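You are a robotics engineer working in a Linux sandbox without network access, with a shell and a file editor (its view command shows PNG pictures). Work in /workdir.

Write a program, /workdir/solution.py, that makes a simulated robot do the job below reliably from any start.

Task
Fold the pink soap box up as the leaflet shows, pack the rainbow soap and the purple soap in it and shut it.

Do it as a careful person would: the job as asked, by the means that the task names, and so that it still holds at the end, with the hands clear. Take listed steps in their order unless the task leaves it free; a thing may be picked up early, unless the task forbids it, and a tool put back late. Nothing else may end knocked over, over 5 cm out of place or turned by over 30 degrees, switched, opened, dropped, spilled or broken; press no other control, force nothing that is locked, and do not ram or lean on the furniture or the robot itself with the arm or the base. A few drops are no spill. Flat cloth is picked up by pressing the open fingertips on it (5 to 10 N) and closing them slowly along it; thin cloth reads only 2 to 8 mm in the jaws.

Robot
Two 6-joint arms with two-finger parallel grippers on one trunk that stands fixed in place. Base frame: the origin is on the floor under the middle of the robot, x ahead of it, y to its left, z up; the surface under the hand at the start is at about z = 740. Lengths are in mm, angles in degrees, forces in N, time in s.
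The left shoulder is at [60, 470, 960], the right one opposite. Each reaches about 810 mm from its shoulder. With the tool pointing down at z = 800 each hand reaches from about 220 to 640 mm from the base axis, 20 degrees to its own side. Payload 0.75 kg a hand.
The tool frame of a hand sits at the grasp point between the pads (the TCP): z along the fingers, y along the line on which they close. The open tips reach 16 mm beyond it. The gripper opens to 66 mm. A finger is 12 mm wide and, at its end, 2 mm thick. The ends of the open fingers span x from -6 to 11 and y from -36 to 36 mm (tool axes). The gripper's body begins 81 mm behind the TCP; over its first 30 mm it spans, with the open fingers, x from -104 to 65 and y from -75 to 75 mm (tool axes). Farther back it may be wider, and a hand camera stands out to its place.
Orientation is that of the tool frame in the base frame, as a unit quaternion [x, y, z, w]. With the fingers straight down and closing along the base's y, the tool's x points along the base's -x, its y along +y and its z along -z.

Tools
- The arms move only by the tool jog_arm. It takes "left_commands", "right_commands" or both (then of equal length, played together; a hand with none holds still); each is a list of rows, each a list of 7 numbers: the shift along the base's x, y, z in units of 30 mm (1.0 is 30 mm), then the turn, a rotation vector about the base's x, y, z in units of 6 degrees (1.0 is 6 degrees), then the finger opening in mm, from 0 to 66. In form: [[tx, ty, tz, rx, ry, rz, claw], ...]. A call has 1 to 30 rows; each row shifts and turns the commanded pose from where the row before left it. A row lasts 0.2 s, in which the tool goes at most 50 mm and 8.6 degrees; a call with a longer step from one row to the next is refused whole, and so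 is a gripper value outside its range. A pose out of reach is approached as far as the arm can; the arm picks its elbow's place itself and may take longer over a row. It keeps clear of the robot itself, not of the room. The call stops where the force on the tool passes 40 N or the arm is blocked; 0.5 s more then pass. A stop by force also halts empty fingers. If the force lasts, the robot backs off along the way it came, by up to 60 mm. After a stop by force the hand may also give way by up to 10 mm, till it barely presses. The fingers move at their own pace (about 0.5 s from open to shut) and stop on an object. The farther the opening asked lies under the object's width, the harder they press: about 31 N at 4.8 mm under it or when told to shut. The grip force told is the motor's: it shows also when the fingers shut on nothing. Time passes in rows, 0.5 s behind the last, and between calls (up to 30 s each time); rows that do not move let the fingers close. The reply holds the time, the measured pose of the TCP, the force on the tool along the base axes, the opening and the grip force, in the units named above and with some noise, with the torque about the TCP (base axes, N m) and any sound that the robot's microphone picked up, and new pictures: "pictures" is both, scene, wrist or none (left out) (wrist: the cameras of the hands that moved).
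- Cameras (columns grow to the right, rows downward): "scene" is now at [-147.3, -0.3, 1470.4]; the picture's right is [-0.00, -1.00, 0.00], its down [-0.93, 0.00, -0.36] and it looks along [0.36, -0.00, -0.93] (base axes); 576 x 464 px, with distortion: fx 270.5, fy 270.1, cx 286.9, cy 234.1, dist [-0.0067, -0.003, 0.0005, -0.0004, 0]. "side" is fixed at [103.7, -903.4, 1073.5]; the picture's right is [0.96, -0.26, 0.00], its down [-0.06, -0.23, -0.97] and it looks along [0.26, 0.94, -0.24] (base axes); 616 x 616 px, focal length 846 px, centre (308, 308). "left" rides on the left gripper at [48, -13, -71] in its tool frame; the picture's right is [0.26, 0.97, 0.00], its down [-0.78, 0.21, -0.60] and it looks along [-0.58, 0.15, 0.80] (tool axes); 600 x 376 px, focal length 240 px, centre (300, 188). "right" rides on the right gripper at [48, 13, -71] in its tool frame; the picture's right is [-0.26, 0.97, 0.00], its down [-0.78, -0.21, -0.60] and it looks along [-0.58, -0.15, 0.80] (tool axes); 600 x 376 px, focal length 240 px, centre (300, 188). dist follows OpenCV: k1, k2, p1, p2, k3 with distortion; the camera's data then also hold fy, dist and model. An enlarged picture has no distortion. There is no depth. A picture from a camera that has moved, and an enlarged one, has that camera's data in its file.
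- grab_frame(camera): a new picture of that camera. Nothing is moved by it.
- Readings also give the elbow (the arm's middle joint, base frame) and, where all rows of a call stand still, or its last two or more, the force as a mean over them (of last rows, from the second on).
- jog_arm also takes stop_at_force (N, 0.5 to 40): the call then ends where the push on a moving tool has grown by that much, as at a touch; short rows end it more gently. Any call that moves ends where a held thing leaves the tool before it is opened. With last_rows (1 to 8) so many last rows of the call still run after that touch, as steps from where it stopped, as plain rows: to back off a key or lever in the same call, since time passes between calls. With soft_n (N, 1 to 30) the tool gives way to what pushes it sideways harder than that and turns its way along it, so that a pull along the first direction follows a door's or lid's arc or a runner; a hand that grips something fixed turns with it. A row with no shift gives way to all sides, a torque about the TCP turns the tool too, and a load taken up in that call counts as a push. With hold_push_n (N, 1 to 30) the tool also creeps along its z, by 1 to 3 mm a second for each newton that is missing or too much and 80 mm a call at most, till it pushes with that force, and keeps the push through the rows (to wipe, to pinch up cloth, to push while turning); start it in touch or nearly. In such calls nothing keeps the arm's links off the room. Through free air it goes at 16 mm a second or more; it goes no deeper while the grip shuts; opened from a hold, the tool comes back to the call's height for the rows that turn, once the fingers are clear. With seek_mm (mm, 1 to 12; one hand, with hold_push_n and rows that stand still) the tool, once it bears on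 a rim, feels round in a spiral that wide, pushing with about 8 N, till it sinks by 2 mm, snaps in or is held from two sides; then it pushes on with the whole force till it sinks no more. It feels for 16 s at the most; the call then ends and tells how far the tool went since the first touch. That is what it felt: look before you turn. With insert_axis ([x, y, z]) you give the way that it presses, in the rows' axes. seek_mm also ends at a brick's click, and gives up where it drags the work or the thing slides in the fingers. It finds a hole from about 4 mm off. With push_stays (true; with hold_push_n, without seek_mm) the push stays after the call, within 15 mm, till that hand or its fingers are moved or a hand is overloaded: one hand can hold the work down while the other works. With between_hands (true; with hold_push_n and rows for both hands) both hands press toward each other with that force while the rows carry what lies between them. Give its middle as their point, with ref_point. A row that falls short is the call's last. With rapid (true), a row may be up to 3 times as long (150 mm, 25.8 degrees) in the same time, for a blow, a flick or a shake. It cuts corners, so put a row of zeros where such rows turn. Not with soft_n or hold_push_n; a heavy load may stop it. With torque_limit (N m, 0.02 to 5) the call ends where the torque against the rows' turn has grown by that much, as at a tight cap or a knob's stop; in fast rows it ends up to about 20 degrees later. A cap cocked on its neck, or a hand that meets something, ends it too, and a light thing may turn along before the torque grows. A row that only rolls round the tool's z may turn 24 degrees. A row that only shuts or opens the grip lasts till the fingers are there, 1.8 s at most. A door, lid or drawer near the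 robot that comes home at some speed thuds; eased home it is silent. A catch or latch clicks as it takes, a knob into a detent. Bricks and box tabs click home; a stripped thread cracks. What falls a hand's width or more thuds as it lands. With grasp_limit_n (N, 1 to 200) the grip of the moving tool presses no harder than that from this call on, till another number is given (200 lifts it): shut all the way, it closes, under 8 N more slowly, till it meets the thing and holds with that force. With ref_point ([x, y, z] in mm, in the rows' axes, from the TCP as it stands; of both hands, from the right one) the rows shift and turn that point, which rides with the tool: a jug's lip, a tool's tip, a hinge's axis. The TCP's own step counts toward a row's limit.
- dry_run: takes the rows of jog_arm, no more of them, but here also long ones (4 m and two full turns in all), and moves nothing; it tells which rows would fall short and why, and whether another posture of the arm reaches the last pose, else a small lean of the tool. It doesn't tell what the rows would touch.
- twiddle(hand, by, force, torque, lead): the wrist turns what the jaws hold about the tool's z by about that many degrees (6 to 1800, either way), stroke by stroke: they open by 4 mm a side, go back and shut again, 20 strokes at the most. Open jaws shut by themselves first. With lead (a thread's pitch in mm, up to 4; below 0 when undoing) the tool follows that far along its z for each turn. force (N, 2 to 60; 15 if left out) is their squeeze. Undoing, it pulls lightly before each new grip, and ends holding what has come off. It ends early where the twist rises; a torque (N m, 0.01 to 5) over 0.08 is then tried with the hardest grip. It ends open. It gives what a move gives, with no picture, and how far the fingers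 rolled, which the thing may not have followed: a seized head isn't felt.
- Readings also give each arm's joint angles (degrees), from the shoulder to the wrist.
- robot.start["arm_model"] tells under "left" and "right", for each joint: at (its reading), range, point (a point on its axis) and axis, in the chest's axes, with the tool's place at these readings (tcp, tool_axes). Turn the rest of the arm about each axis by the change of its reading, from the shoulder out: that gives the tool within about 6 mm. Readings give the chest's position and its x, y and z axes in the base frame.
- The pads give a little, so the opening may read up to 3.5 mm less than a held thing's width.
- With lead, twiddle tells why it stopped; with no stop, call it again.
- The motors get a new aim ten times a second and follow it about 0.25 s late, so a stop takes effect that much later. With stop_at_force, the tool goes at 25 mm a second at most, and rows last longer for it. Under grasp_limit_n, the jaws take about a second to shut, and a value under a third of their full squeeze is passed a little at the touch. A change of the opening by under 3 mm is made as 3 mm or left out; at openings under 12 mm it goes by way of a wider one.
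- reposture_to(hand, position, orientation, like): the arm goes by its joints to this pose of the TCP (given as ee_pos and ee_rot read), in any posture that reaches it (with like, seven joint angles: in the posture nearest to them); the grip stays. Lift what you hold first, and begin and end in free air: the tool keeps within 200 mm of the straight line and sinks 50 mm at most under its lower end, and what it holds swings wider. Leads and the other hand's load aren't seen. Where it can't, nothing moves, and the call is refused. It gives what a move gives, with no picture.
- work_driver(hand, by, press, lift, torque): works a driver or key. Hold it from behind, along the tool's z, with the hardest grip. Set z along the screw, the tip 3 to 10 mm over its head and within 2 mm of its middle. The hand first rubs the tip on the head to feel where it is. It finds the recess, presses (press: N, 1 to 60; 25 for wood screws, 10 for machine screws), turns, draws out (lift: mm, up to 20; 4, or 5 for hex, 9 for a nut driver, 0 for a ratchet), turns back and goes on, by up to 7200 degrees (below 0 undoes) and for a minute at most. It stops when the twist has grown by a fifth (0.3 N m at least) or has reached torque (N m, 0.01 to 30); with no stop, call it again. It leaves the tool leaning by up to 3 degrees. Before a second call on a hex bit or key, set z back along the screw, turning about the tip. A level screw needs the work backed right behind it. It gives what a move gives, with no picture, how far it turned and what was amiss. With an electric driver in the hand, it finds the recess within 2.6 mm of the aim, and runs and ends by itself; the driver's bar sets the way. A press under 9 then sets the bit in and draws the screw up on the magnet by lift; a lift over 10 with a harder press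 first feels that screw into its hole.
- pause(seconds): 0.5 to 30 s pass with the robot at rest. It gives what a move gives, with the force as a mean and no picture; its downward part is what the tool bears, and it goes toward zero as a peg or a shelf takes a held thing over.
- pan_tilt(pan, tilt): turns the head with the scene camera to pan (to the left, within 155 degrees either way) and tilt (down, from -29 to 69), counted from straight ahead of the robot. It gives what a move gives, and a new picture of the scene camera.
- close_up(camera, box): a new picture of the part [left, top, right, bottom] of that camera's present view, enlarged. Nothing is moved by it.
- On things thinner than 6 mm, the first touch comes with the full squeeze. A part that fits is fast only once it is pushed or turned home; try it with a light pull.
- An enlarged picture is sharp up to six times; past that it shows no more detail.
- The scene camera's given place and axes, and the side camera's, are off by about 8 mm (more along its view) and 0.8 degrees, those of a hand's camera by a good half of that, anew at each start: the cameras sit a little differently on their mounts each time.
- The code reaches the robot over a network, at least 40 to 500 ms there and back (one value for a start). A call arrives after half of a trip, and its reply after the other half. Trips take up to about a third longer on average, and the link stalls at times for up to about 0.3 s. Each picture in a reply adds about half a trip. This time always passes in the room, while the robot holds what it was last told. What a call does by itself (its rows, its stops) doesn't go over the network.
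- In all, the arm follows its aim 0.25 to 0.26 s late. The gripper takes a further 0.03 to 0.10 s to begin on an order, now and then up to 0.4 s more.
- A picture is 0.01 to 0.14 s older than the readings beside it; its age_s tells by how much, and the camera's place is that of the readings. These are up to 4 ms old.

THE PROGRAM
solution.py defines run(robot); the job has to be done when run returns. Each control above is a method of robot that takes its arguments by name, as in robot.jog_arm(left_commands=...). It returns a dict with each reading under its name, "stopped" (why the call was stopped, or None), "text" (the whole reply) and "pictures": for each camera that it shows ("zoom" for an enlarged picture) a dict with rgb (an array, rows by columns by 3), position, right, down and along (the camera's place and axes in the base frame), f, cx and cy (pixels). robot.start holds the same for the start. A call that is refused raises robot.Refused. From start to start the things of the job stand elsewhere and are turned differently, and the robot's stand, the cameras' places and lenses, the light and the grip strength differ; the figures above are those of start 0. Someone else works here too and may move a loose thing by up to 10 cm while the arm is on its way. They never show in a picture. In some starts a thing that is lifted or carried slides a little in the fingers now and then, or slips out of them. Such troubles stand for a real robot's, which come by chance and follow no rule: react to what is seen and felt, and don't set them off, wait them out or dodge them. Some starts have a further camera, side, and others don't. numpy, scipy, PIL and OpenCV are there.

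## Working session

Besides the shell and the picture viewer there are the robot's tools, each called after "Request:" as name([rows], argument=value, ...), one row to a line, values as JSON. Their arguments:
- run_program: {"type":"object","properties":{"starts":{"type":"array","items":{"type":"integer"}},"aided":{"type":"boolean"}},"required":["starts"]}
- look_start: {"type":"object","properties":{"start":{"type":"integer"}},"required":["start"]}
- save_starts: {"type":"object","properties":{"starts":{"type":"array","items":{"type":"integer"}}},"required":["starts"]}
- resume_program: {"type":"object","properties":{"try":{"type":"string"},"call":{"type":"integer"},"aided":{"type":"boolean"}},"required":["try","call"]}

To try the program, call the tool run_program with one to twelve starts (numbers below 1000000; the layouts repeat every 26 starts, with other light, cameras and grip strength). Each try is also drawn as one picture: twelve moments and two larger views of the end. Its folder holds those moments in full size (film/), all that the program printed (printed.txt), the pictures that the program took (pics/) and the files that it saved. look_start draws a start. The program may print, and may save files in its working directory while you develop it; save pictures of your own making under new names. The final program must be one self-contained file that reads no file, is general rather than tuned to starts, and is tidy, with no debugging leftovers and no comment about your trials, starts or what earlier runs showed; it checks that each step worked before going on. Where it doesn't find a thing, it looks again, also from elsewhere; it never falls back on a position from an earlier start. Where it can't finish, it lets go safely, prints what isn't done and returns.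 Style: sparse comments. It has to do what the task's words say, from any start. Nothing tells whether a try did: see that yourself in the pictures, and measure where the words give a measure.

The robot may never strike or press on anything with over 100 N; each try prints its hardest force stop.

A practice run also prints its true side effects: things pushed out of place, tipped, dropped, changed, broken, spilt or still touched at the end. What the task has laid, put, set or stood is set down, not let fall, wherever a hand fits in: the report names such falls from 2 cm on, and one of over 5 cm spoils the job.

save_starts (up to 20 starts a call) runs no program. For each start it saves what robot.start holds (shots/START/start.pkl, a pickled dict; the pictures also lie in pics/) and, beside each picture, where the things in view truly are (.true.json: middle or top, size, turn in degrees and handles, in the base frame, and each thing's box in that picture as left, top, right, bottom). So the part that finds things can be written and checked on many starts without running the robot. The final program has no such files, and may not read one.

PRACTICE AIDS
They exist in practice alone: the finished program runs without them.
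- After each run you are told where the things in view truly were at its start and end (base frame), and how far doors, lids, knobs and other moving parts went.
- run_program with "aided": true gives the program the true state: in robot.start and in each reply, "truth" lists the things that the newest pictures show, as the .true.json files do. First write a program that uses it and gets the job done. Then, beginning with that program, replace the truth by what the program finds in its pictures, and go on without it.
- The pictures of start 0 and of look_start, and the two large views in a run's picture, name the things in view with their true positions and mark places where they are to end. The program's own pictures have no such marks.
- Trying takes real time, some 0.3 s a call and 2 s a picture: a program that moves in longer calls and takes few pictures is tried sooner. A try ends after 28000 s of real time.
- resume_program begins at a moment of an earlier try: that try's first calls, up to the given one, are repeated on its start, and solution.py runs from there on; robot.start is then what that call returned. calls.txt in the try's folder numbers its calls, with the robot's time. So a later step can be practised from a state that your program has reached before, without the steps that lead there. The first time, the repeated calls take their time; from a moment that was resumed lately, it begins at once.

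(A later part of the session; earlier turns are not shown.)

```bash
cd /workdir && cat src/c_vision.py src/d_calib.py
```

```text
FITS = []  #DEV
def sample(image, uv):
    uv = uv.astype(np.float32)
    return cv2.remap(image.astype(np.float32), uv[..., 0], uv[..., 1], cv2.INTER_LINEAR, borderValue=(np.nan,) * 4)


def chroma(rgb):
    r, g, b = np.moveaxis(np.log(rgb + 8), -1, 0)
    return r + b - 2 * g, r - b


class View:
    """A picture, white-balanced by the table's grey."""

    def __init__(self, picture, grey=None):
        self.rgb, self.f = picture["rgb"], picture["f"]
        self.centre = vec(picture["cx"], picture["cy"]) - 0.5
        axes = np.stack([picture["right"], picture["down"], picture["along"]], 1)
        self.pose = Pose(picture["position"], Rotation.from_matrix(axes).as_matrix())
        smooth = cv2.GaussianBlur(self.rgb * np.float32(1 if grey is None else 150 / grey), (0, 0), 0.7)
        self.light = smooth.mean(2)
        self.red = smooth[..., 0] + smooth[..., 2] - 2 * smooth[..., 1]
        self.magenta, self.warm = chroma(cv2.blur(smooth, (3, 3)))
        least = np.interp(self.rgb[..., 0], (225, 250), (0.15, 0.06))  # overexposed card is paler
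        self.pink = (self.magenta > least) & (self.warm > 0.03) & (self.light > 35)
        self.card = np.where(self.pink, 1.0, np.where(self.light < 70, 0.0, -1.0))

    def hide_fingers(self, hand, opening):
        """The fingers mirror the card's colour."""
        points = hand_points(round(opening), 999)
        points = points[(points[:, 2] > -90) & (points[:, 0] < 29) & (np.abs(points[:, 1]) < 70)]
        hulls = [cv2.convexHull(self.project(hand(points[points[:, 1] * s >= 0])).astype(np.float32)) for s in (1, -1)]
        hidden = (cv2.dilate(fill(self.light.shape, hulls), np.ones((9, 9))) > 0) & (self.light < 85)
        self.light[hidden] = self.pink[hidden] = self.card[hidden] = 0

    def pixels(self, local):
        return self.centre + self.f * local[..., :2] / np.maximum(local[..., 2:], 1)

    def project(self, points):
        return self.pixels(self.pose.inv()(points))

    def from_above(self, image, plane, x, y):
        """The picture as it falls on a grid in a plane."""
        return sample(image, self.project(plane(np.stack([*np.meshgrid(x, y, indexing="ij"), 0 * np.outer(x, y)], -1))))

    def grey_at(self, points):
        uv = self.project(points)[None]
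        usable = sample(self.card, uv)[0] < -0.5
        return np.median(sample(self.rgb, uv)[0][usable], 0) if usable.any() else None


def finger_corners(view, light, mount):
    """The two end corners of each open finger, from a picture with a light ground behind them."""
    found = []
    for y in (-33, 33):
        uv = view.pixels(mount.inv()(TIP + [[5, y, 0], [-5, y, 0], [0, y, -16]]))
        u, v = uv[:2].mean(0).astype(int) - 50
        patch = cv2.resize(light[v:v + 100, u:u + 100], None, fx=4, fy=4, interpolation=cv2.INTER_CUBIC)
        dark, bright = np.percentile(patch, [5, 65])
        _, labels, stats, _ = cv2.connectedComponentsWithStats((patch < dark + 0.45 * (bright - dark)).astype(np.uint8))
        points = (np.argwhere(labels == 1 + stats[1:, 4].argmax())[:, ::-1] + 0.5) / 4 - 0.5 + (u, v)
        along = unit(uv[0] - uv[1])
        out = vec(along[1], -along[0])
        out *= np.sign(out @ (uv[0] - uv[2]))
        for direction in (out + 0.9 * along, out - 0.3 * along):
            reach = points @ direction
            found.append(points[reach > reach.max() - 0.25].mean(0))
    return np.array(found)


def faces(view, frames):
    """The same frames, each raised to the face that the camera sees."""
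    return {name: frame * Pose((0, 0, CARD * (frame.inv()(view.pose.p)[2] > CARD / 2))) for name, frame in frames.items()}


def fill(shape, polygons):
    mask = np.zeros(shape, np.uint8)
    for polygon in polygons:
        if len(polygon) > 2:
            cv2.fillPoly(mask, [np.round(polygon * 16).astype(np.int32)], 1, shift=4)
    return mask


def facing(view, box, angles):
    """The surfaces that are turned toward the camera, each with its panel and that panel's frame as the camera has it."""
    return [(index, frame, outline, normal, kind)
            for index, (name, frame) in enumerate(panel_frames(view.pose.inv() * box, angles).items())
            for outline, normal, kind in surfaces(name) if frame.R @ normal @ frame(outline[0]) < -1e-3]


def silhouette(view, box, angles):
    """Where the picture would be pink."""
    nearest, pink = np.zeros(view.light.shape), np.zeros(view.light.shape, bool)
    for _, frame, outline, normal, kind in facing(view, box, angles):
        outline, normal = frame(outline), frame.R @ normal
        found = cv2.findNonZero(fill(pink.shape, [view.pixels(outline[outline[:, 2] > 15])]))
        if found is not None:
            u, v = found.reshape(-1, 2).T
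            nearness = ((np.c_[u, v] - view.centre) @ normal[:2] / view.f + normal[2]) / (normal @ outline[0])
            front = nearness > nearest[v, u]
            nearest[v[front], u[front]], pink[v[front], u[front]] = nearness[front], kind == "pink"
    return pink


def likeliest_angle(view, box, angles, name, candidates):
    """The crease's angle that best explains where the picture is pink. Ties go to the angle expected."""
    expected = angles.get(name, 0)
    return max(candidates, key=lambda a: view.card[silhouette(view, box, {**angles, name: a})].sum() - 4 * abs(a - expected))


def outline_match(view, box, angles):
    """The share of the model's outline, where the robot doesn't hide it, that has card inside and none outside."""
    around = lambda mask, size: cv2.dilate(mask.astype(np.uint8), np.ones((size, size))) > 0
    outside = around(~around(silhouette(view, box, angles), 5), 5)
    outline = around(outside, 3) & around(~outside, 3) & ~around(view.card == 0, 9)
    return (around(view.card > 0, 11) & around(view.card < 0, 11))[outline].sum() / (outline.sum() + 1)


def find_box(view, angles, near, cell=3.0):
    """Rough pose of the box in an overview, by its outline; dark parts may hide it."""
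    x, y, half = np.arange(0, 800, cell), np.arange(-600, 600, cell), int(250 / cell)
    top = np.pad(np.nan_to_num(view.from_above(view.card, flat_pose(0, 0, 0), x, y)), half)
    best = (0.0, None)
    for yaw in range(-180, 180, 3):
        polygons = []
        for name, face in faces(view, panel_frames(flat_pose(*near, yaw), angles)).items():
            rays = face(PANELS[name].rim) - view.pose.p
            on_table = view.pose.p + rays * (TABLE - view.pose.p[2]) / rays[:, 2:]
            polygons.append((on_table[:, :2] - near)[:, ::-1] / cell + half)
        shape = fill((2 * half + 1,) * 2, polygons).astype(np.float32)
        match = cv2.matchTemplate(top, 2 * shape - cv2.dilate(shape, np.ones((9, 9))), cv2.TM_CCORR) / shape.sum()
        i, j = np.unravel_index(match.argmax(), match.shape)
        if match[i, j] > best[0]:
            best = (match[i, j], flat_pose(x[i], y[j], yaw))
    LOG("find_box", best[0], best[1] and (*best[1].p[:2], best[1].yaw))  #DEV
    if best[0] < 0.3:
        raise Failed("the box isn't seen")
    return best[1]


def match_edges(view, box, angles, reach):
    """Searches across the model's outline for where the card ends.

    Gives for each point found its panel, its place in the flat blank, its pixel and the outline's normal there.
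    """
    parts = []
    for index, frame, outline, _, kind in facing(view, box, angles):
        if kind != "cut":
            ahead = np.roll(outline, -1, 0)
            point = (outline + ahead) / 2
            parts.append(np.c_[np.full(len(point), index), point, frame(point)[:, 2],
                               view.pixels(frame(point)), view.pixels(frame(ahead))])
    panel, flat, depth, uv, ahead = np.split(np.concatenate(parts), [1, 4, 5, 7], 1)
    normal = (ahead - uv)[:, ::-1] * (-1, 1) / (np.linalg.norm(ahead - uv, axis=1, keepdims=True) + 1e-9)
    pink = silhouette(view, box, angles)
    across = lambda *steps: sample(pink, uv[:, None] + normal[:, None] * vec(*steps)[:, None])
    normal *= np.where(across(2) > 0.5, -1, 1)
    clear = (np.abs(across(-4, -1, 1.5, 5) - (1, 1, 0, 0)).max(1) < 0.5) & (depth[:, 0] > 20)
    if not clear.any():
        return [], [], [], []
    panel, flat, uv, normal = panel[clear, 0].astype(int), flat[clear], uv[clear], normal[clear]
    steps = np.arange(-reach - 6, reach + 6.1, 0.5)
    line = uv[:, None] + normal[:, None] * steps[:, None]
    red, light, pink = (sample(image, line) for image in (view.red, view.light, view.pink))
    drop = red[:, 10:-14] - red[:, 14:-10] + 0.3 * np.maximum(light[:, 10:-14] - light[:, 14:-10], 0)
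    clean = (pink[:, 6:-18] > 0.5) & (pink[:, 20:-4] < 0.5) & (light[:, 20:-4] > 0.45 * light[:, 6:-18])
    drop = np.where(clean & np.isfinite(drop), drop, 0)
    i, j = np.arange(len(uv)), drop.argmax(1).clip(1, drop.shape[1] - 2)
    before, peak, after = drop[i, j - 1], drop[i, j], drop[i, j + 1]
    shift = steps[12:-12][j] + 0.5 * np.clip((after - before) / (2 * (2 * peak - before - after) + 1e-6), -0.5, 0.5)
    return [column[peak > 8] for column in (panel, flat, uv + normal * shift[:, None], normal)]


def fit_box(view, guess, angles, spread, loose=(), reaches=(30, 20, 12, 8, 5, 3, 3)):
    """Refines the pose and the bent creases. Gives both, the number of edge points that agree, and their information."""
    creases = [name for name in PANELS if angles.get(name) or name in loose]
    moved_by = np.array([[hangs_on(name, crease) for crease in creases] for name in PANELS])
    spread = np.r_[spread[:3], np.radians(np.r_[spread[3:], [12 if name in loose else 2 for name in creases]])]
    box, bends, to_camera = guess, np.zeros(len(creases)), view.pose.inv()
    bent = lambda: {name: angles.get(name, 0) + bend for name, bend in zip(creases, np.degrees(bends))}
    for reach in reaches:
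        panel, flat, seen, normal = match_edges(view, box, bent(), reach)
        if len(panel) < 15:
            return guess, angles, 0, None
        for _ in range(3):
            frames = panel_frames(box, bent())
            R, p = np.array([f.R for f in frames.values()]), np.array([f.p for f in frames.values()])
            world = np.einsum("nij,nj->ni", R[panel], flat) + p[panel]
            local = to_camera(world)
            error = ((view.pixels(local) - seen) * normal).sum(1)
            slope = view.f / local[:, 2:] * np.c_[normal, -(normal * local[:, :2]).sum(1) / local[:, 2]] @ view.pose.R.T
            swings = [np.cross(world - frames[name](PANELS[name].crease), slope) @ frames[name].R @ PANELS[name].axis
                      * moved_by[panel, k] for k, name in enumerate(creases)]
            J = np.column_stack([slope, np.cross(world - box.p, slope), *swings])
            weight = 1 / (1 + (error / max(0.6, reach / 5)) ** 2) / max(1, reach / 4) ** 2
            information = J.T @ (J * weight[:, None])
            step = -np.linalg.solve(information + np.diag(spread ** -2),
                                    J.T @ (weight * error) + np.r_[guess.to(box), bends] / spread ** 2)
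            box, bends = box.step(step[:6]), bends + step[6:]
    return box, bent(), int((np.abs(error) < 1).sum()), information


def track_box(view, box, angles, loose):
    """Fits the box from near and from farther off. Gives pose and creases, or None if neither fit explains the picture."""
    for name in loose:
        angles = {**angles, name: likeliest_angle(view, box, angles, name, range(0, 131, 5))}
    fits = []
    for spread, reaches, favour in ((vec(5, 5, 1.5, 0.4, 0.4, 1.5), (10, 7, 5, 3, 3), 1.25),
                                    (vec(15, 15, 1.5, 0.4, 0.4, 5), (30, 20, 12, 8, 5, 3, 3), 1)):
        found, bent, count, _ = fit_box(view, box, angles, spread, loose, reaches)
        agreement = outline_match(view, found, bent)
        if count >= 15 and agreement > 0.75 and np.linalg.norm(found.p - box.p) < 30:
            fits.append((favour * agreement * count, found, bent))
        FITS.append((count, agreement))  #DEV
    return max(fits, key=lambda fit: fit[0])[1:] if fits else None


def soap_print(name, cell):
    """The colours of a soap's top."""
    x, y = np.meshgrid(*[np.arange(-int(size / cell), int(size / cell) + 1) * cell for size in SOAP[:2] / 2], indexing="ij")
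    if name == "purple soap":
        rgb = np.where(np.abs(x)[..., None] < 15.5, (205, 200, 175), (135, 85, 175))
    else:
        colours = vec((105, 55, 150), (45, 80, 170), (60, 135, 70), (220, 190, 50), (220, 120, 40), (190, 50, 45), (210,) * 3)
        ring = np.digitize(np.hypot(x, y + 13.5), (8, 11.7, 15.4, 19.1, 22.8, 26.5))
        rgb = colours[np.where(y > -13.5, ring, 6)]
    return np.dstack(chroma(cv2.GaussianBlur(rgb.astype(np.float32), (0, 0), 1.2 / cell)))


def find_soap(view, name, near, span):
    """Pose of the middle of a soap's top, searched in the plane of a pose; None if it isn't there."""
    colours = np.dstack([view.magenta, view.warm]) * (view.light > 45)[..., None]
    for cell, span, turns in ((2.5, span, range(0, 360, 10)), (0.8, 6, range(-8, 9))):
        template, results = soap_print(name, cell), []
        places = np.arange(-span, span + cell, cell)
        x, y = (places[0] + (np.arange(len(places) + size - 1) - size // 2) * cell for size in template.shape[:2])
        for angle in turns:
            plane = near * Pose((0, 0, 0), turn(UP, angle))
            misfit = cv2.matchTemplate(np.nan_to_num(view.from_above(colours, plane, x, y)), template, cv2.TM_SQDIFF)
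            i, j = np.unravel_index(misfit.argmin(), misfit.shape)
            results.append((misfit[i, j] / (template ** 2).sum(), plane * Pose((places[i], places[j], 0))))
        misfit, near = min(results, key=lambda result: result[0])
    LOG("soap", name, round(100 * misfit), near.p, near.yaw)  #DEV
    return near if misfit < 0.5 else None


class Room:
    """Distances to the robot's platform, to low things like the board and to tall ones like the leaflet."""

    CELL, PLATFORM = 4.0, (172, 830)

    def __init__(self, view, box, angles, soaps, on_table):
        self.on_table = on_table
        x, y = np.arange(0, 800, self.CELL), np.arange(-700, 700, self.CELL)
        top = lambda image: np.nan_to_num(view.from_above(image, flat_pose(0, 0, 0), x, y))
        grown = lambda mask, by: ndimage.distance_transform_edt(~mask) * self.CELL < by
        shade = cv2.GaussianBlur(np.log(view.light + 8), (0, 0), 1)
        edges = top(np.hypot(*np.gradient(shade))) > 0.03
        low = (top(view.warm) > 0.2) & (top(view.magenta) < 0.05)
        for soap in soaps:
            low |= np.hypot(x[:, None] - soap.p[0], y - soap.p[1]) < 46
        low = ndimage.binary_opening(low, np.ones((5, 5)))
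        robot = ndimage.binary_opening(top(view.light) < 70, np.ones((4, 4)))
        known = grown(low | robot, 32) | grown(top(silhouette(view, box, angles)) > 0.5, 20)
        tall = edges & (x[:, None] > 330) & ~known
        patches, _ = ndimage.label(grown(tall, 20))
        tall &= np.bincount(patches[tall], minlength=patches.max() + 1)[patches] > 40
        tall = ~grown(~grown(tall, 60), 60) | tall | (x[:, None] > 760)
        self.low, self.tall = (ndimage.distance_transform_edt(~mask) * self.CELL for mask in (low, tall))

    def overhang(self, points):
        """How far points may lie beyond the table's near edge, which the platform hides."""
        y = np.arange(-700, 700, 10)
        edge = (self.on_table[:, :1] + 0.27 * np.abs(self.on_table[:, 1:2] - y)).min(0) - 10
        return np.interp(points[..., 1], y, np.minimum(edge, 235)) - points[..., 0]

    def to_platform(self, points):
        return np.maximum(points[..., 0] - self.PLATFORM[0], points[..., 2] - self.PLATFORM[1])

    def clearance(self, points):
        x, y, z = np.moveaxis(points, -1, 0)
        height, column = z - TABLE, np.clip((y + 702) / self.CELL, 0, self.low.shape[1] - 1).astype(int)
        at = lambda table, x: table[np.clip(x / self.CELL + 0.5, 0, len(table) - 1).astype(int), column]
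        platform = np.where(height > 12, self.to_platform(points), np.inf)
        leaning_back = at(self.tall, x - 0.4 * height)
        return np.minimum(np.minimum(np.maximum(at(self.low, x), height - 30), leaning_back), platform)


def viewpoint(arm, point, R):
    """A pose from which the hand's camera sees the point clear of the fingers, or None."""
    p = point - R @ (vec(45, 0, -87) + 230 * unit((-0.35, 0, 1)))
    p = np.clip(p, (270, -np.inf, TABLE + 90), (450, np.inf, np.inf)) + np.outer(np.arange(0, 250, 10), (0, arm.sign, 0))
    q = arm.postures(p, np.tile(R, (len(p), 1, 1)))[0]
    usable = (q[:, 2] > 28) & (q[:, 2] < 150) & (q[:, 4] > 18) & (q[:, 4] < 120) & (np.abs(q[:, 5]) < 160)
    return Pose(p[usable.argmax()], R) if usable.any() else None


def calibrate(rig, blank):
    """Fits joint zeros and camera mounts of both arms to pictures of the blank. Gives the blank's pose."""
    shots, fingers = [], []
    table = [(x, y, TABLE) for x in range(260, 540, 10) for y in range(-100, 450, 10)]
    for arm in rig.arms:
        s, views, arm.cal = arm.sign, [], Arm.CAL_MEAN.copy()
        for heading, lean, roll in ((50, 5, 0), (90, 35, 0), (90, 40, 80), (100, 20, 30), (10, 30, 0),
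                                    (10, 35, -70), (50, 40, -80), (60, 10, 50)):
            pose = viewpoint(arm, blank((0, 20, 0)), aim(-s * heading, lean, -s * roll))
            if pose is None:
                continue
            rig.travel(arm, pose, claw=66)
            if rig.grey.get(arm.name) is None:
                rig.grey[arm.name] = rig.grab(arm).grey_at(table)
            view = rig.grab(arm)
            views.append(view)
            found, _, count, information = fit_box(view, blank, {}, vec(20, 20, 10, 4, 4, 5),
                                                   reaches=(45, 30, 20, 12, 8, 5, 3, 3))
            LOG("shot", arm.name, count, found.p - blank.p, view.grey_at(table))  #DEV
            if count > 70:
                spread = np.linalg.inv(information + 1e-4 * np.eye(6)) * 0.4 ** 2
                spread += np.diag(np.r_[[0.7] * 3, np.radians([0.15] * 3)] ** 2)
                shots.append((arm, arm.q, arm.side, arm.mount(view), view.pose.inv() * found,
                              np.linalg.cholesky(np.linalg.inv(spread)).T))
        if sum(shot[0] is arm for shot in shots) < 3:
            raise Failed(f"the {arm.name} camera doesn't see the blank well")
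        ground = np.percentile([view.light for view in views], 80, axis=0)
        fingers.append((view, arm.mount(view), finger_corners(view, ground, arm.mount(view))))
        rig.park(arm)
    corners = TIP + [[x, y, 0] for y in (-33, 33) for x in (5, -5)]

    def unpack(x):
        cals = [Arm.CAL_MEAN + Arm.CAL_SD * part for part in np.split(x[3:], 2)]
        return flat_pose(blank.p[0] + x[0], blank.p[1] + x[1], blank.yaw + x[2] / 3), dict(zip(rig.arms, cals))

    def errors(x):
        pose, cals = unpack(x)
        parts = [weight @ pose.to(arm.camera(mount, q, side, cals[arm]) * seen)
                 for arm, q, side, mount, seen, weight in shots]
        for cal, (view, mount, seen) in zip(cals.values(), fingers):
            camera = mount.step(np.r_[cal[14:17], np.radians(cal[17:])])
            parts.append((view.pixels(camera.inv()(corners)) - seen).ravel() / 0.5)
        return np.concatenate(parts + [x[3:]])

    fit = least_squares(errors, np.zeros(3 + 2 * len(Arm.CAL_SD)), loss="soft_l1", f_scale=2.5)
    pose, cals = unpack(fit.x)
    for arm in rig.arms:
        arm.cal = cals[arm]
    LOG("calib", len(shots), fit.cost, pose.p, pose.yaw, [a.cal for a in rig.arms], fit.fun[6 * len(shots):][:16])  #DEV
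    return pose
```

```bash
cd /workdir && cat src/e_plan.py; cat dev/harness.py dev/build.py dev/full.py dev/strict.py dev/front.py dev/show.sh dev/lib.py
```

```text
HOLD_FORCE = -26 * UP
HOLDS = [aim(*angles) for angles in product(range(0, 360, 30), (12, 22, 29, 36), (180, 90, -90, 0))]
DRAG_FORCE = -10 * UP
DRAG_SPOTS = (-104, -62), (104, -62), (-92, 140), (92, 140)


def excess(value, good, worst):
    return np.maximum((value - good) / (worst - good), 0) ** 2


def holding(spot, R):
    return Pose(vec(*spot, CARD + 5 * abs(R[2, 0])), R)


class Part:
    """A piece of work. Each way of doing it is a list of (pose, opening, force) in the box's frame."""

    def __init__(self, ways, spots=(), by_helper=False):
        self.ways, self.spots, self.by_helper = ways, list(spots), by_helper


class Stage:
    """Parts that are done with the box in one place, the helper holding it down at one of their spots."""

    def __init__(self, name, parts, result, perform, workers=("left", "right")):
        self.name, self.parts, self.result, self.perform, self.workers = name, parts, result, perform, workers
        self.crowding = self.costs = None


class Drag:
    """Closed hands press on the flat blank and draw it along. It takes two to turn it."""

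    def __init__(self, arms, spots, lean):
        self.arms, self.spots, self.turns = arms, spots, len(arms) > 1
        self.axes = [aim(-80, 8, -90) if arm.name == "left" else aim(62, lean, 90) for arm in arms]
        self.label = spots, lean  #DEV

    def poses(self, box, height=0):
        return [Pose(box((*spot, CARD + height)), R) for spot, R in zip(self.spots, self.axes)]


class Grip:
    """One hand has a side wall by its faces."""

    def __init__(self, arm, name, angle, flip, lean):
        panel = PANELS[name]
        pose = Pose(panel.crease + (panel.length - 15) * panel.out, np.c_[flip * panel.axis, flip * UP, -panel.out])
        self.arm, self.turns = arm, True
        self.pose = panel_frames(ORIGIN, {name: angle})[name] * pose * Pose((0, 0, 0), turn((0, 1, 0), lean))
        self.label = arm.name, name, flip, lean  #DEV


class Planner:
    """Finds where on the table a stage is easy for both arms, and how to slide the box there.

    Boxes are rows of x, y, yaw. Each term of a cost is 1 at its limit.
    """

    AXES = np.arange(260, 501, 20), np.arange(-100, 381, 20), np.arange(-180, 180, 10)
    REGRIP, PER_MM = 0.12, 0.0003

    def __init__(self, rig):
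        self.rig = rig
        self.grid = np.array(list(product(*self.AXES)), float)

    @staticmethod
    def world(boxes, points):
        return np.c_[boxes[:, :2], np.full(len(boxes), TABLE)][:, None] + points @ yawed(-boxes[:, 2])

    def effort(self, arm, p, R, opening, force, limit):
        q, moment = arm.postures(p, R)
        out = p - arm.points[1]
        radius = np.hypot(out[:, 0], out[:, 1])
        moment += (radius * force[..., 2] - out[:, 2] * (force * out)[:, :2].sum(1) / radius) / 1000
        pushes = np.abs(force[..., :2]).max(initial=0) > 5
        terms = np.array([excess(q[:, 1], 52, 67), excess(q[:, 2], 60, 24), excess(np.abs(q[:, 3]), 100, 150),
                          excess(q[:, 4], 40, 15), excess(q[:, 4], 108, 120), excess(np.abs(q[:, 5]), 135, 163),
                          excess(moment, 9.5, 13), excess(radius, *((390, 310) if pushes else (330, 230))),
                          excess(self.rig.room.overhang(p), -20, 0) * (p[:, 2] < TABLE + 10)])
        cost = np.where(terms.max(0) <= limit, terms.sum(0), np.inf)
        alive = np.isfinite(cost)
        hand = p[alive, None] + hand_points(opening, 999) @ R[alive].swapaxes(1, 2)
        # The robot keeps its commanded pose off the platform, and that lies about 1 mm a newton beyond the real one.
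        commanded = hand + np.broadcast_to(force, p.shape)[alive, None] - (6, 0, 10)
        gap = np.minimum(self.rig.room.clearance(hand), self.rig.room.to_platform(commanded)).min(1)
        cost[alive] += np.where(excess(gap, 25, 7) <= limit, excess(gap, 25, 7), np.inf)
        return cost, q[:, 5]

    def hardest(self, arm, boxes, keys, limit):
        """The cost of the worst pose of a way, whose roll must not pass the wrist's stop."""
        cost, roll = np.zeros(len(boxes)), np.full(len(boxes), np.nan)
        for pose, opening, force in keys:
            alive = np.isfinite(cost)
            R = yawed(boxes[alive, 2])
            own, now = self.effort(arm, self.world(boxes[alive], pose.p[None])[:, 0], R @ pose.R, round(opening), R @ force, limit)
            cost[alive] = np.where(np.abs(now - roll[alive]) > 150, np.inf, np.maximum(cost[alive], own))
            roll[alive] = now
        return cost

    def room_for(self, boxes, angles, limit):
        gap = self.rig.room.clearance(self.world(boxes, card_points(angles)[::3])).min(1)
        overhang = self.rig.room.overhang(self.world(boxes, PANELS["floor"].rim[::4])).max(1)
        terms = np.array([excess(gap, 35, 8), excess(overhang, -10, 40)])
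        return np.where(terms.max(0) <= limit, terms.sum(0), np.inf) / 2

    @staticmethod
    def crowding(part, states):
        """How near the holding hand comes to the working one and to raised card, by way, hold and spot."""
        if not part.spots:
            return np.zeros((len(part.ways), len(HOLDS), 1))
        card = np.concatenate([card_points(angles) for angles in states])
        hands = np.array([[holding(spot, R)(hand_points(0, 16)) for spot in part.spots] for R in HOLDS])
        gap = lambda points, most: cKDTree(points).query(hands, distance_upper_bound=most)[0].min(-1).clip(0, most)
        swept = [np.concatenate([pose(hand_points(round(opening))) for pose, opening, _ in keys]) for keys in part.ways.values()]
        cost = np.array([excess(gap(points, 25), 25, 11) for points in swept]) + excess(gap(card[card[:, 2] > 8], 14), 14, 4)
        return np.where(cost <= 1, cost / 2 + np.linalg.norm(np.subtract(part.spots, part.spots[0]), axis=1) / 600, np.inf)

    def assess(self, stage, boxes, angles, limit=1.0):
        """The stage's cost for each box; for the first box also the worker, and the way and the hold of each part."""
        states = angles, {**angles, **stage.result}
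        if stage.crowding is None:
            stage.crowding = [self.crowding(part, states) for part in stage.parts]
        base = np.max([self.room_for(boxes, state, limit) for state in states], 0)
        best, choice = np.full(len(boxes), np.inf), None
        held = any(part.spots for part in stage.parts)
        holds = [h for h in range(len(HOLDS)) if all(np.isfinite(c[:, h]).any() for c in stage.crowding)] if held else [0]
        wrist = lambda pose: pose((0, 0, -215))
        for worker in (arm for arm in self.rig.arms if arm.name in stage.workers):
            helper, cells, tables = self.rig.other(worker), np.flatnonzero(np.isfinite(base)), []
            for part in stage.parts:
                tables.append(np.array([self.hardest(helper if part.by_helper else worker, boxes[cells], keys, limit)
                                        for keys in part.ways.values()]))
                alive = np.isfinite(tables[-1]).any(0)
                cells, tables = cells[alive], [table[:, alive] for table in tables]
            outward = worker.sign * yawed(boxes[cells, 2])[:, 1]

            @lru_cache
            def holding_down(spot, h):
                return self.hardest(helper, boxes[cells], [(holding(spot, HOLDS[h]), 0, HOLD_FORCE)], limit)

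            for h in holds if len(cells) else []:
                total, ways = base[cells], []
                for part, table, crowding in zip(stage.parts, tables, stage.crowding):
                    table, chosen = table + crowding[:, h].min(1, keepdims=True), []
                    for k, (way, keys) in enumerate(part.ways.items()):
                        spot = part.spots[crowding[k, h].argmin()] if part.spots else None
                        hold = spot and holding(spot, HOLDS[h])
                        if hold and np.isfinite(table[k]).any():
                            apart = (np.array([wrist(key[0]) - wrist(hold) for key in keys]) @ outward.T).min(0)
                            table[k] += excess(apart, 130, 60) + 0.6 * holding_down(spot, h) / len(stage.parts) ** 0.5
                        chosen.append((way, hold))
                    total = total + table.min(0) / len(stage.parts) ** 0.5
                    ways.append(chosen[table[:, 0].argmin()])
                if cells[0] == 0 and total[0] < best[0]:
                    choice = worker, ways
                best[cells] = np.minimum(best[cells], total)
        return best, choice

    def handles(self, angles):
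        walls = [name for name in ("left side", "right side") if angles.get(name, 0) > 60]
        if walls:
            return [Grip(arm, name, angles[name], flip, lean)
                    for arm, name, flip, lean in product(self.rig.arms, walls, (1, -1), (-25, 0, 25))]
        return ([Drag(self.rig.arms, spots, lean) for spots in permutations(DRAG_SPOTS, 2) for lean in (20, 32)]
                + [Drag([arm], [spot], 20) for arm in self.rig.arms for spot in ((0, 0), (0, 130))])

    def handling(self, handle, boxes, limit):
        if isinstance(handle, Grip):
            return self.hardest(handle.arm, boxes, [(handle.pose, 26, NO_FORCE), (handle.pose.shifted(0, 0, 45), 26, NO_FORCE)], limit)
        tips = self.world(boxes, np.array([(*spot, CARD) for spot in handle.spots]))
        cost = excess(tips[:, 0, 1] - tips[:, -1, 1], 130, 70) * handle.turns
        cost[cost > limit] = np.inf
        for k, (arm, R) in enumerate(zip(handle.arms, handle.axes)):
            alive = np.isfinite(cost)
            cost[alive] += self.effort(arm, tips[alive, k], np.tile(R, (alive.sum(), 1, 1)), 0, DRAG_FORCE, limit)[0]
        return cost

    @staticmethod
    def apart(a, b):
        d = a - b
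        return np.sqrt(d[..., 0] ** 2 + d[..., 1] ** 2 + (2 * wrap(d[..., 2])) ** 2)

    def ways_from(self, here, angles):
        """Shortest paths through a layer of the grid for each handle; the last layer is the box let go."""
        handles, count = self.handles(angles), len(self.grid)
        room = self.room_for(self.grid, angles, 1.0)
        free, ids = np.flatnonzero(np.isfinite(room)), np.arange(count).reshape(*map(len, self.AXES))
        steps = np.concatenate([np.c_[ids.ravel(), np.roll(ids, shift, (0, 1, 2)).ravel()]
                                for shift in product((-1, 0, 1), repeat=3) if any(shift)])
        lengths = self.apart(self.grid[steps[:, 0]], self.grid[steps[:, 1]])
        steps, lengths = steps[lengths < 40], lengths[lengths < 40]
        first, straight = self.apart(self.grid, here), self.grid[steps[:, 0], 2] == self.grid[steps[:, 1], 2]
        ahead = np.abs(wrap(self.grid[:, 2] - here[2])) <= 5
        let_go, source, edges = len(handles) * count, (len(handles) + 1) * count, []
        for k, handle in enumerate(handles):
            cost = np.full(count, np.inf)
            cost[free] = room[free] + self.handling(handle, self.grid[free], 1.0)
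            cells = np.flatnonzero(np.isfinite(cost))
            weight = self.PER_MM * lengths * (1 + 2 * cost[steps].sum(1))
            usable = np.isfinite(weight) & (straight | handle.turns)
            near = cells[(first[cells] < 45) & (ahead[cells] | handle.turns)]
            grip = self.REGRIP + self.handling(handle, here[None], 1.3)[0] / 4 + 3 * self.PER_MM * first[near]
            edges += [np.c_[steps[usable] + k * count, weight[usable]],
                      np.c_[cells + let_go, cells + k * count, self.REGRIP + cost[cells] / 4],
                      np.c_[cells + k * count, cells + let_go, 1e-6 + cost[cells] / 8],
                      np.c_[np.full(len(near), source), near + k * count, grip][np.isfinite(grip)]]
        start, end, weight = np.concatenate(edges).T
        graph = sparse.csr_matrix((weight, (start.astype(int), end.astype(int))), (source + 1,) * 2)
        distance, previous = dijkstra(graph, indices=source, return_predecessors=True)

        def first_leg(cell):
            nodes = [let_go + cell]
            while previous[nodes[-1]] != source:
                nodes.append(previous[nodes[-1]])
            nodes = np.array(nodes[::-1])
            path = np.r_[[here], self.grid[nodes[:np.argmax(nodes >= let_go)] % count]]
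            path[:, 2] = here[2] + np.r_[0, np.cumsum(wrap(np.diff(path[:, 2])))]
            for _ in range(2):
                path[1:-1] = (path[:-2] + 2 * path[1:-1] + path[2:]) / 4
            return handles[nodes[0] // count], [flat_pose(*row) for row in path]

        return distance[let_go:source], first_leg

    def plan(self, stages, box, angles, patience):
        """The stage to do next, with either how to do it here or the next slide of the box."""
        here = vec(*box.p[:2], box.yaw)
        cost, choice, stage = min(((cost[0], choice, stage) for stage in stages
                                   for cost, choice in [self.assess(stage, here[None], angles, 1.3)]), key=lambda x: x[0])
        if cost > patience + self.REGRIP:
            distance, first_leg = self.ways_from(here, angles)
            for other in stages:
                if other.costs is None:
                    other.costs = self.assess(other, self.grid, angles)[0]
            there = min(stages, key=lambda other: (other.costs + distance).min())
            cell = np.argmin(there.costs + distance)
            LOG("plan", there.name, "here", cost, "there", self.grid[cell], there.costs[cell], distance[cell], "best", there.costs.min())  #DEV
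            if there.costs[cell] + distance[cell] + patience < cost:
                return there, None, first_leg(cell)
        if choice is None:
            raise Failed(f"there is no place within reach for the {stage.name}")
        LOG("do", stage.name, here, cost, choice[0].name, [(w, h and (*h.p[:2], heading_of(h.R[:, 2]), np.degrees(np.arccos(-h.R[2, 2])), round(h.R[2, 0], 1))) for w, h in choice[1]])  #DEV
        return stage, choice, None


import pickle, base64, traceback, time
np.set_printoptions(precision=1, suppress=True, linewidth=200)
VERBOSE, STRICT, SEEN, CAMS, PX = True, False, {}, {}, None
class Proxy:
    def __init__(s, robot, n):
        s._r, s.n, s.start, s.Refused, s.truth, s.t, s.aided = robot, n, robot.start, robot.Refused, {}, 0, 'truth' in robot.start
        s.note(robot.start)
    def note(s, r):
        t = r.get('truth'); t = t['things'] if isinstance(t, dict) else t
        s.t = r.get('t', s.t)
        if t and r.get('pictures'): s.truth = {x['name'].replace('pink soap box ', ''): x for x in t}
    def __getattr__(s, name):
        def call(**k):
            s.n += 1
            r = getattr(s._r, name)(**k); s.note(r); s.last = r
            if name == 'jog_arm':
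                L = [l[:200] for l in r['text'].split('\n') if not l.startswith(('left','right','t:','chest','head'))]
                if any(w in l for l in L for w in ('short', 'itself', 'reach', 'clear', 'heard')): LOG('TEXT', L[:3])
            return r
        return call
def fmt(a):
    if isinstance(a, (float, np.floating)): return f'{a:.2f}' if 0 < abs(a) < 1 else f'{a:.1f}' if abs(a) < 100 else f'{a:.0f}'
    if isinstance(a, (list, tuple)): return '[' + ' '.join(map(fmt, a)) + ']'
    if isinstance(a, dict): return '{' + ' '.join(f'{k}:{fmt(v)}' for k, v in a.items()) + '}'
    return str(a)
def LOG(*a):
    with open('log.txt', 'a') as f: f.write(f'#{PX.n} ' + ' '.join(map(fmt, a)) + '\n')
def MORE(*a):
    with open('log.txt', 'rb+') as f: f.seek(-1, 2); f.write((' | ' + ' '.join(map(fmt, a)) + '\n').encode())
def short(n): return ''.join(w[0] for w in n.split()).upper() if n not in ('lid',) else 'LID'
def TRUTH(tag='', cam=None, box=None):
    if not PX.aided or (cam and not VERBOSE): return
    if cam: PX.grab_frame(camera=cam)
    T = PX.truth; b = T.get('pink soap box')
    new = {n: x['now'] for n, x in T.items() if abs(x.get('now', 0) - SEEN.get(n, 0)) > 0.9}
    SEEN.update(new); out = [{short(n): v for n, v in new.items()}] if new else []
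    if b:
        now = vec(*b['centre'][:2], b['yaw'], b['tilt'])
        if box: out += ['err', vec(*(box.p[:2] - now[:2]), wrap(box.yaw - now[2]))]
        if np.abs(now - SEEN.get(0, 0)).max() > 1.5: out += ['at', now]; SEEN[0] = now
    (LOG if tag else MORE)(tag, *out)
def SOAPLOG(name, pose):
    t = PX.truth.get(name)
    if PX.aided and t and pose: MORE('err', pose.p - vec(*t['centre'][:2], t['centre'][2] + 12), (pose.yaw - t['yaw'] + 45) % 90 - 45)
def KEEP(view, box, angles):
    im = np.ascontiguousarray(view.rgb[..., ::-1]); to = view.pose.inv()
    for name, face in faces(view, panel_frames(box, angles)).items():
        rim = (to * face)(PANELS[name].rim); rim = rim[rim[:, 2] > 15]
        if len(rim) > 2: cv2.polylines(im, [np.round(view.pixels(rim) * 16).astype(np.int32)], True, (0, 255, 0), 1, cv2.LINE_AA, 4)
    cv2.imwrite(f'o{PX.n:04d}.jpg', im)
    pickle.dump((enc(view.pose), enc(box), angles, JOB.rig.grey, enc(JOB.box), JOB.angles, {a.name: (a.pose.p, a.pose.R, a.width) for a in JOB.rig.arms}), open(f'o{PX.n:04d}.pkl', 'wb'))
class Quit(Exception): pass
def GIVE_UP():
    if STRICT: raise Quit
def ZOOM(cam, P, half):
    c = CAMS[cam]; v = View(c); u = v.project(np.array(P, float)); r = v.f * half / v.pose.inv()(P)[2]
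    H, W = c['rgb'].shape[:2]; a = H / W; u = np.clip(u, [r, r * a], [W - r, H - r * a])
    return PX.close_up(camera=cam, box=[float(u[0] - r), float(u[1] - r * a), float(u[0] + r), float(u[1] + r * a)])
def enc(o):
    if isinstance(o, Pose): return ('Pose', o.p, o.R)
    if isinstance(o, Room): return ('Room', {k: v.astype(np.float16) for k, v in o.__dict__.items()})
    if isinstance(o, dict): return {k: enc(v) for k, v in o.items()}
    if isinstance(o, list): return [enc(v) for v in o]
    if type(o) is tuple: return ('Tuple', [enc(v) for v in o])
    return o
def dec(o):
    if isinstance(o, tuple) and o[0] == 'Pose': return Pose(o[1], o[2])
    if isinstance(o, tuple) and o[0] == 'Tuple': return tuple(dec(v) for v in o[1])
    if isinstance(o, tuple) and o[0] == 'Room':
        r = Room.__new__(Room); r.__dict__.update({k: v.astype(float) for k, v in o[1].items()}); return r
    if isinstance(o, dict): return {k: dec(v) for k, v in o.items()}
    if isinstance(o, list): return [dec(v) for v in o]
    return o
def CHECK(name, job):
    import zlib
    rig = job.rig
    cams = {k: {**v, 'rgb': v['rgb'].shape} for k, v in CAMS.items()}
    state = (PX.n, [enc(a.__dict__) for a in rig.arms], enc({k: v for k, v in job.__dict__.items() if k not in ('rig', 'robot', 'planner')}), cams, enc(rig.room), rig.grey, SEEN)
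    open(f'ck_{name}.pkl', 'wb').write(zlib.compress(pickle.dumps(state)))
    LOG('==', name, 't', PX.t, 'real', round(time.time() - T0))
def run(robot):
    global PX, JOB, T0
    import zlib
    T0 = time.time()
    if RESUME:
        n, arms, state, cams, room, grey, seen = pickle.loads(zlib.decompress(base64.b64decode(RESUME)))
        PX = Proxy(robot, n); rig = Rig.__new__(Rig); rig.robot, rig.room, rig.grey = PX, dec(room), grey; SEEN.update(seen)
        rig.left, rig.right = rig.arms = [Arm.__new__(Arm), Arm.__new__(Arm)]
        for a, d in zip(rig.arms, arms): a.__dict__.update(dec(d))
        CAMS.update({k: {**v, 'rgb': np.zeros(v['rgb'], np.uint8)} for k, v in cams.items()})
        job = Job.__new__(Job); job.robot, job.rig, job.planner = PX, rig, Planner(rig); job.__dict__.update(dec(state))
    else:
        PX = Proxy(robot, 0); job = Job(PX); CAMS.update({k: v for k, v in robot.start['pictures'].items() if k in ('side', 'scene')})
    JOB = job
    try:
        experiment(job)
    except Quit:
        print('QUIT', job.done)
    except Exception:
        LOG(traceback.format_exc()[-900:]); print('EXC', job.done)
    LOG('end t', PX.t, 'real', round(time.time() - T0))
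def ang(n, cam='left'):
    if cam: PX.grab_frame(camera=cam)
    return PX.truth.get(n, {}).get('now', -99)
import sys,glob,base64,pickle,os,zlib
src=''.join(open(f).read() for f in sorted(glob.glob('/workdir/src/*.py')))
ck=open(sys.argv[2],'rb').read() if len(sys.argv)>2 else b''
open('/workdir/solution.py','w').write(src+open('/workdir/dev/harness.py').read()+open(sys.argv[1]).read()+f'\nRESUME={base64.b64encode(ck)!r}\n')
compile(open('/workdir/solution.py').read(),'s','exec')
if ck: print('resume call',pickle.loads(zlib.decompress(ck))[0])
def experiment(job):
    try:
        job.work()
    finally:
        for arm in job.rig.arms: job.rig.park(arm)
        TRUTH("final", "left")
STRICT=True
def experiment(job):
    job.work()
STRICT=True
def experiment(job):
    for group in (lambda: map(job.side_stage, ("left","right")), lambda: [job.front_stage()]):
        if not job.done:
            job.persist(job.prepare); job.done.append("measuring"); CHECK("ready", job)
        while stages := [stage for stage in group() if stage.name not in job.done]:
            job.done.append(job.persist(lambda: job.advance(stages)).name)
            CHECK(job.done[-1].replace(" ", "_"), job)
n=$(ls -d /workdir/runs/* | tail -1 | sed 's/.*runs\///;s/_.*//')
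for d in /workdir/runs/${n}_*; do echo "=== $(basename $d)"; grep -v "shot\|find_box\|^#[0-9]* soap [rp]\|calib\| plan " $d/log.txt | tail -n ${1:-200} | cut -c1-${2:-200}; done
import glob,pickle,json,time,sys
exec(''.join(open(f).read() for f in sorted(glob.glob('/workdir/src/*.py'))))
np.set_printoptions(precision=1,suppress=True,linewidth=200)
def fmt(a):
    if isinstance(a,(float,np.floating)):return f'{a:.2f}' if abs(a)<1 else f'{a:.1f}'
    if isinstance(a,(list,tuple)):return '['+' '.join(map(fmt,a))+']'
    if isinstance(a,dict):return '{'+' '.join(f'{k}:{fmt(v)}' for k,v in a.items())+'}'
    return str(a)
QUIET=False
def LOG(*a):
    if not QUIET:print(' '.join(map(fmt,a)))
def TRUTH(*a):pass
def load(f):
    d=json.load(open(f[:-4]+'.json'));d['rgb']=cv2.imread(f)[...,::-1].copy();return d
def truth(s):
    T={}
    for f in glob.glob(f'/workdir/shots/{s}/pics/*.true.json'):
        d=json.load(open(f))
        for x in (d['things'] if isinstance(d,dict) else d): T[x['name']]=x
    return T
class FakeRobot:
    def __init__(s,n=9):s.start=pickle.load(open(f'/workdir/shots/{n}/start.pkl','rb'))
def balanced(pic):
    return View(pic,View(pic).grey_at([(x, y, TABLE) for x in range(260, 560, 10) for y in range(-300, 560, 10)]))
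def restore(f):
    import zlib
    h=open('/workdir/dev/harness.py').read();exec(h[h.index('def enc'):h.index('def CHECK')],globals())
    n,arms,state,cams,room,grey,seen=pickle.loads(zlib.decompress(open(f,'rb').read()))
    job=Job(FakeRobot());job.rig.room,job.rig.grey=dec(room),grey;job.__dict__.update(dec(state))
    for a,d in zip(job.rig.arms,arms):a.__dict__.update(dec(d))
    return job
_P={}
def kept(run,n):
    h=open('/workdir/dev/harness.py').read();exec(h[h.index('def enc'):h.index('def CHECK')],globals())
    pose,box,angles,grey,*more=pickle.load(open(f'/workdir/runs/{run}/o{n:04d}.pkl','rb'))
    if run not in _P:_P[run]={f:cv2.resize(cv2.imread(f),(60,38),interpolation=3).astype(float) for f in glob.glob(f'/workdir/runs/{run}/pics/*t.png')}
    o=cv2.resize(cv2.imread(f'/workdir/runs/{run}/o{n:04d}.jpg'),(60,38),interpolation=3)
    f=min(_P[run],key=lambda f:np.abs(_P[run][f]-o).mean())
    v=View(load(f),grey[f[:-4].split('_')[-1]]);v.pose=dec(pose);v.more=[dec(m) for m in more[:2]];nm=f[:-4].split('_')[-1]
    if len(more)>2: p,R,w=more[2][nm];hand=Pose(p,R)
    else:
        s=-1 if nm=='left' else 1;R=np.array([[0.26*-s,.97,0],[-.78,.21*-s,-.6],[-.58,.15*-s,.8]]).T
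        hand,w=v.pose*Pose([48,13*s,-71],Rotation.from_matrix(R).as_matrix()).inv()*Pose(TIP),32
    v.hide_fingers(hand,w)
    return v,dec(box),angles
```

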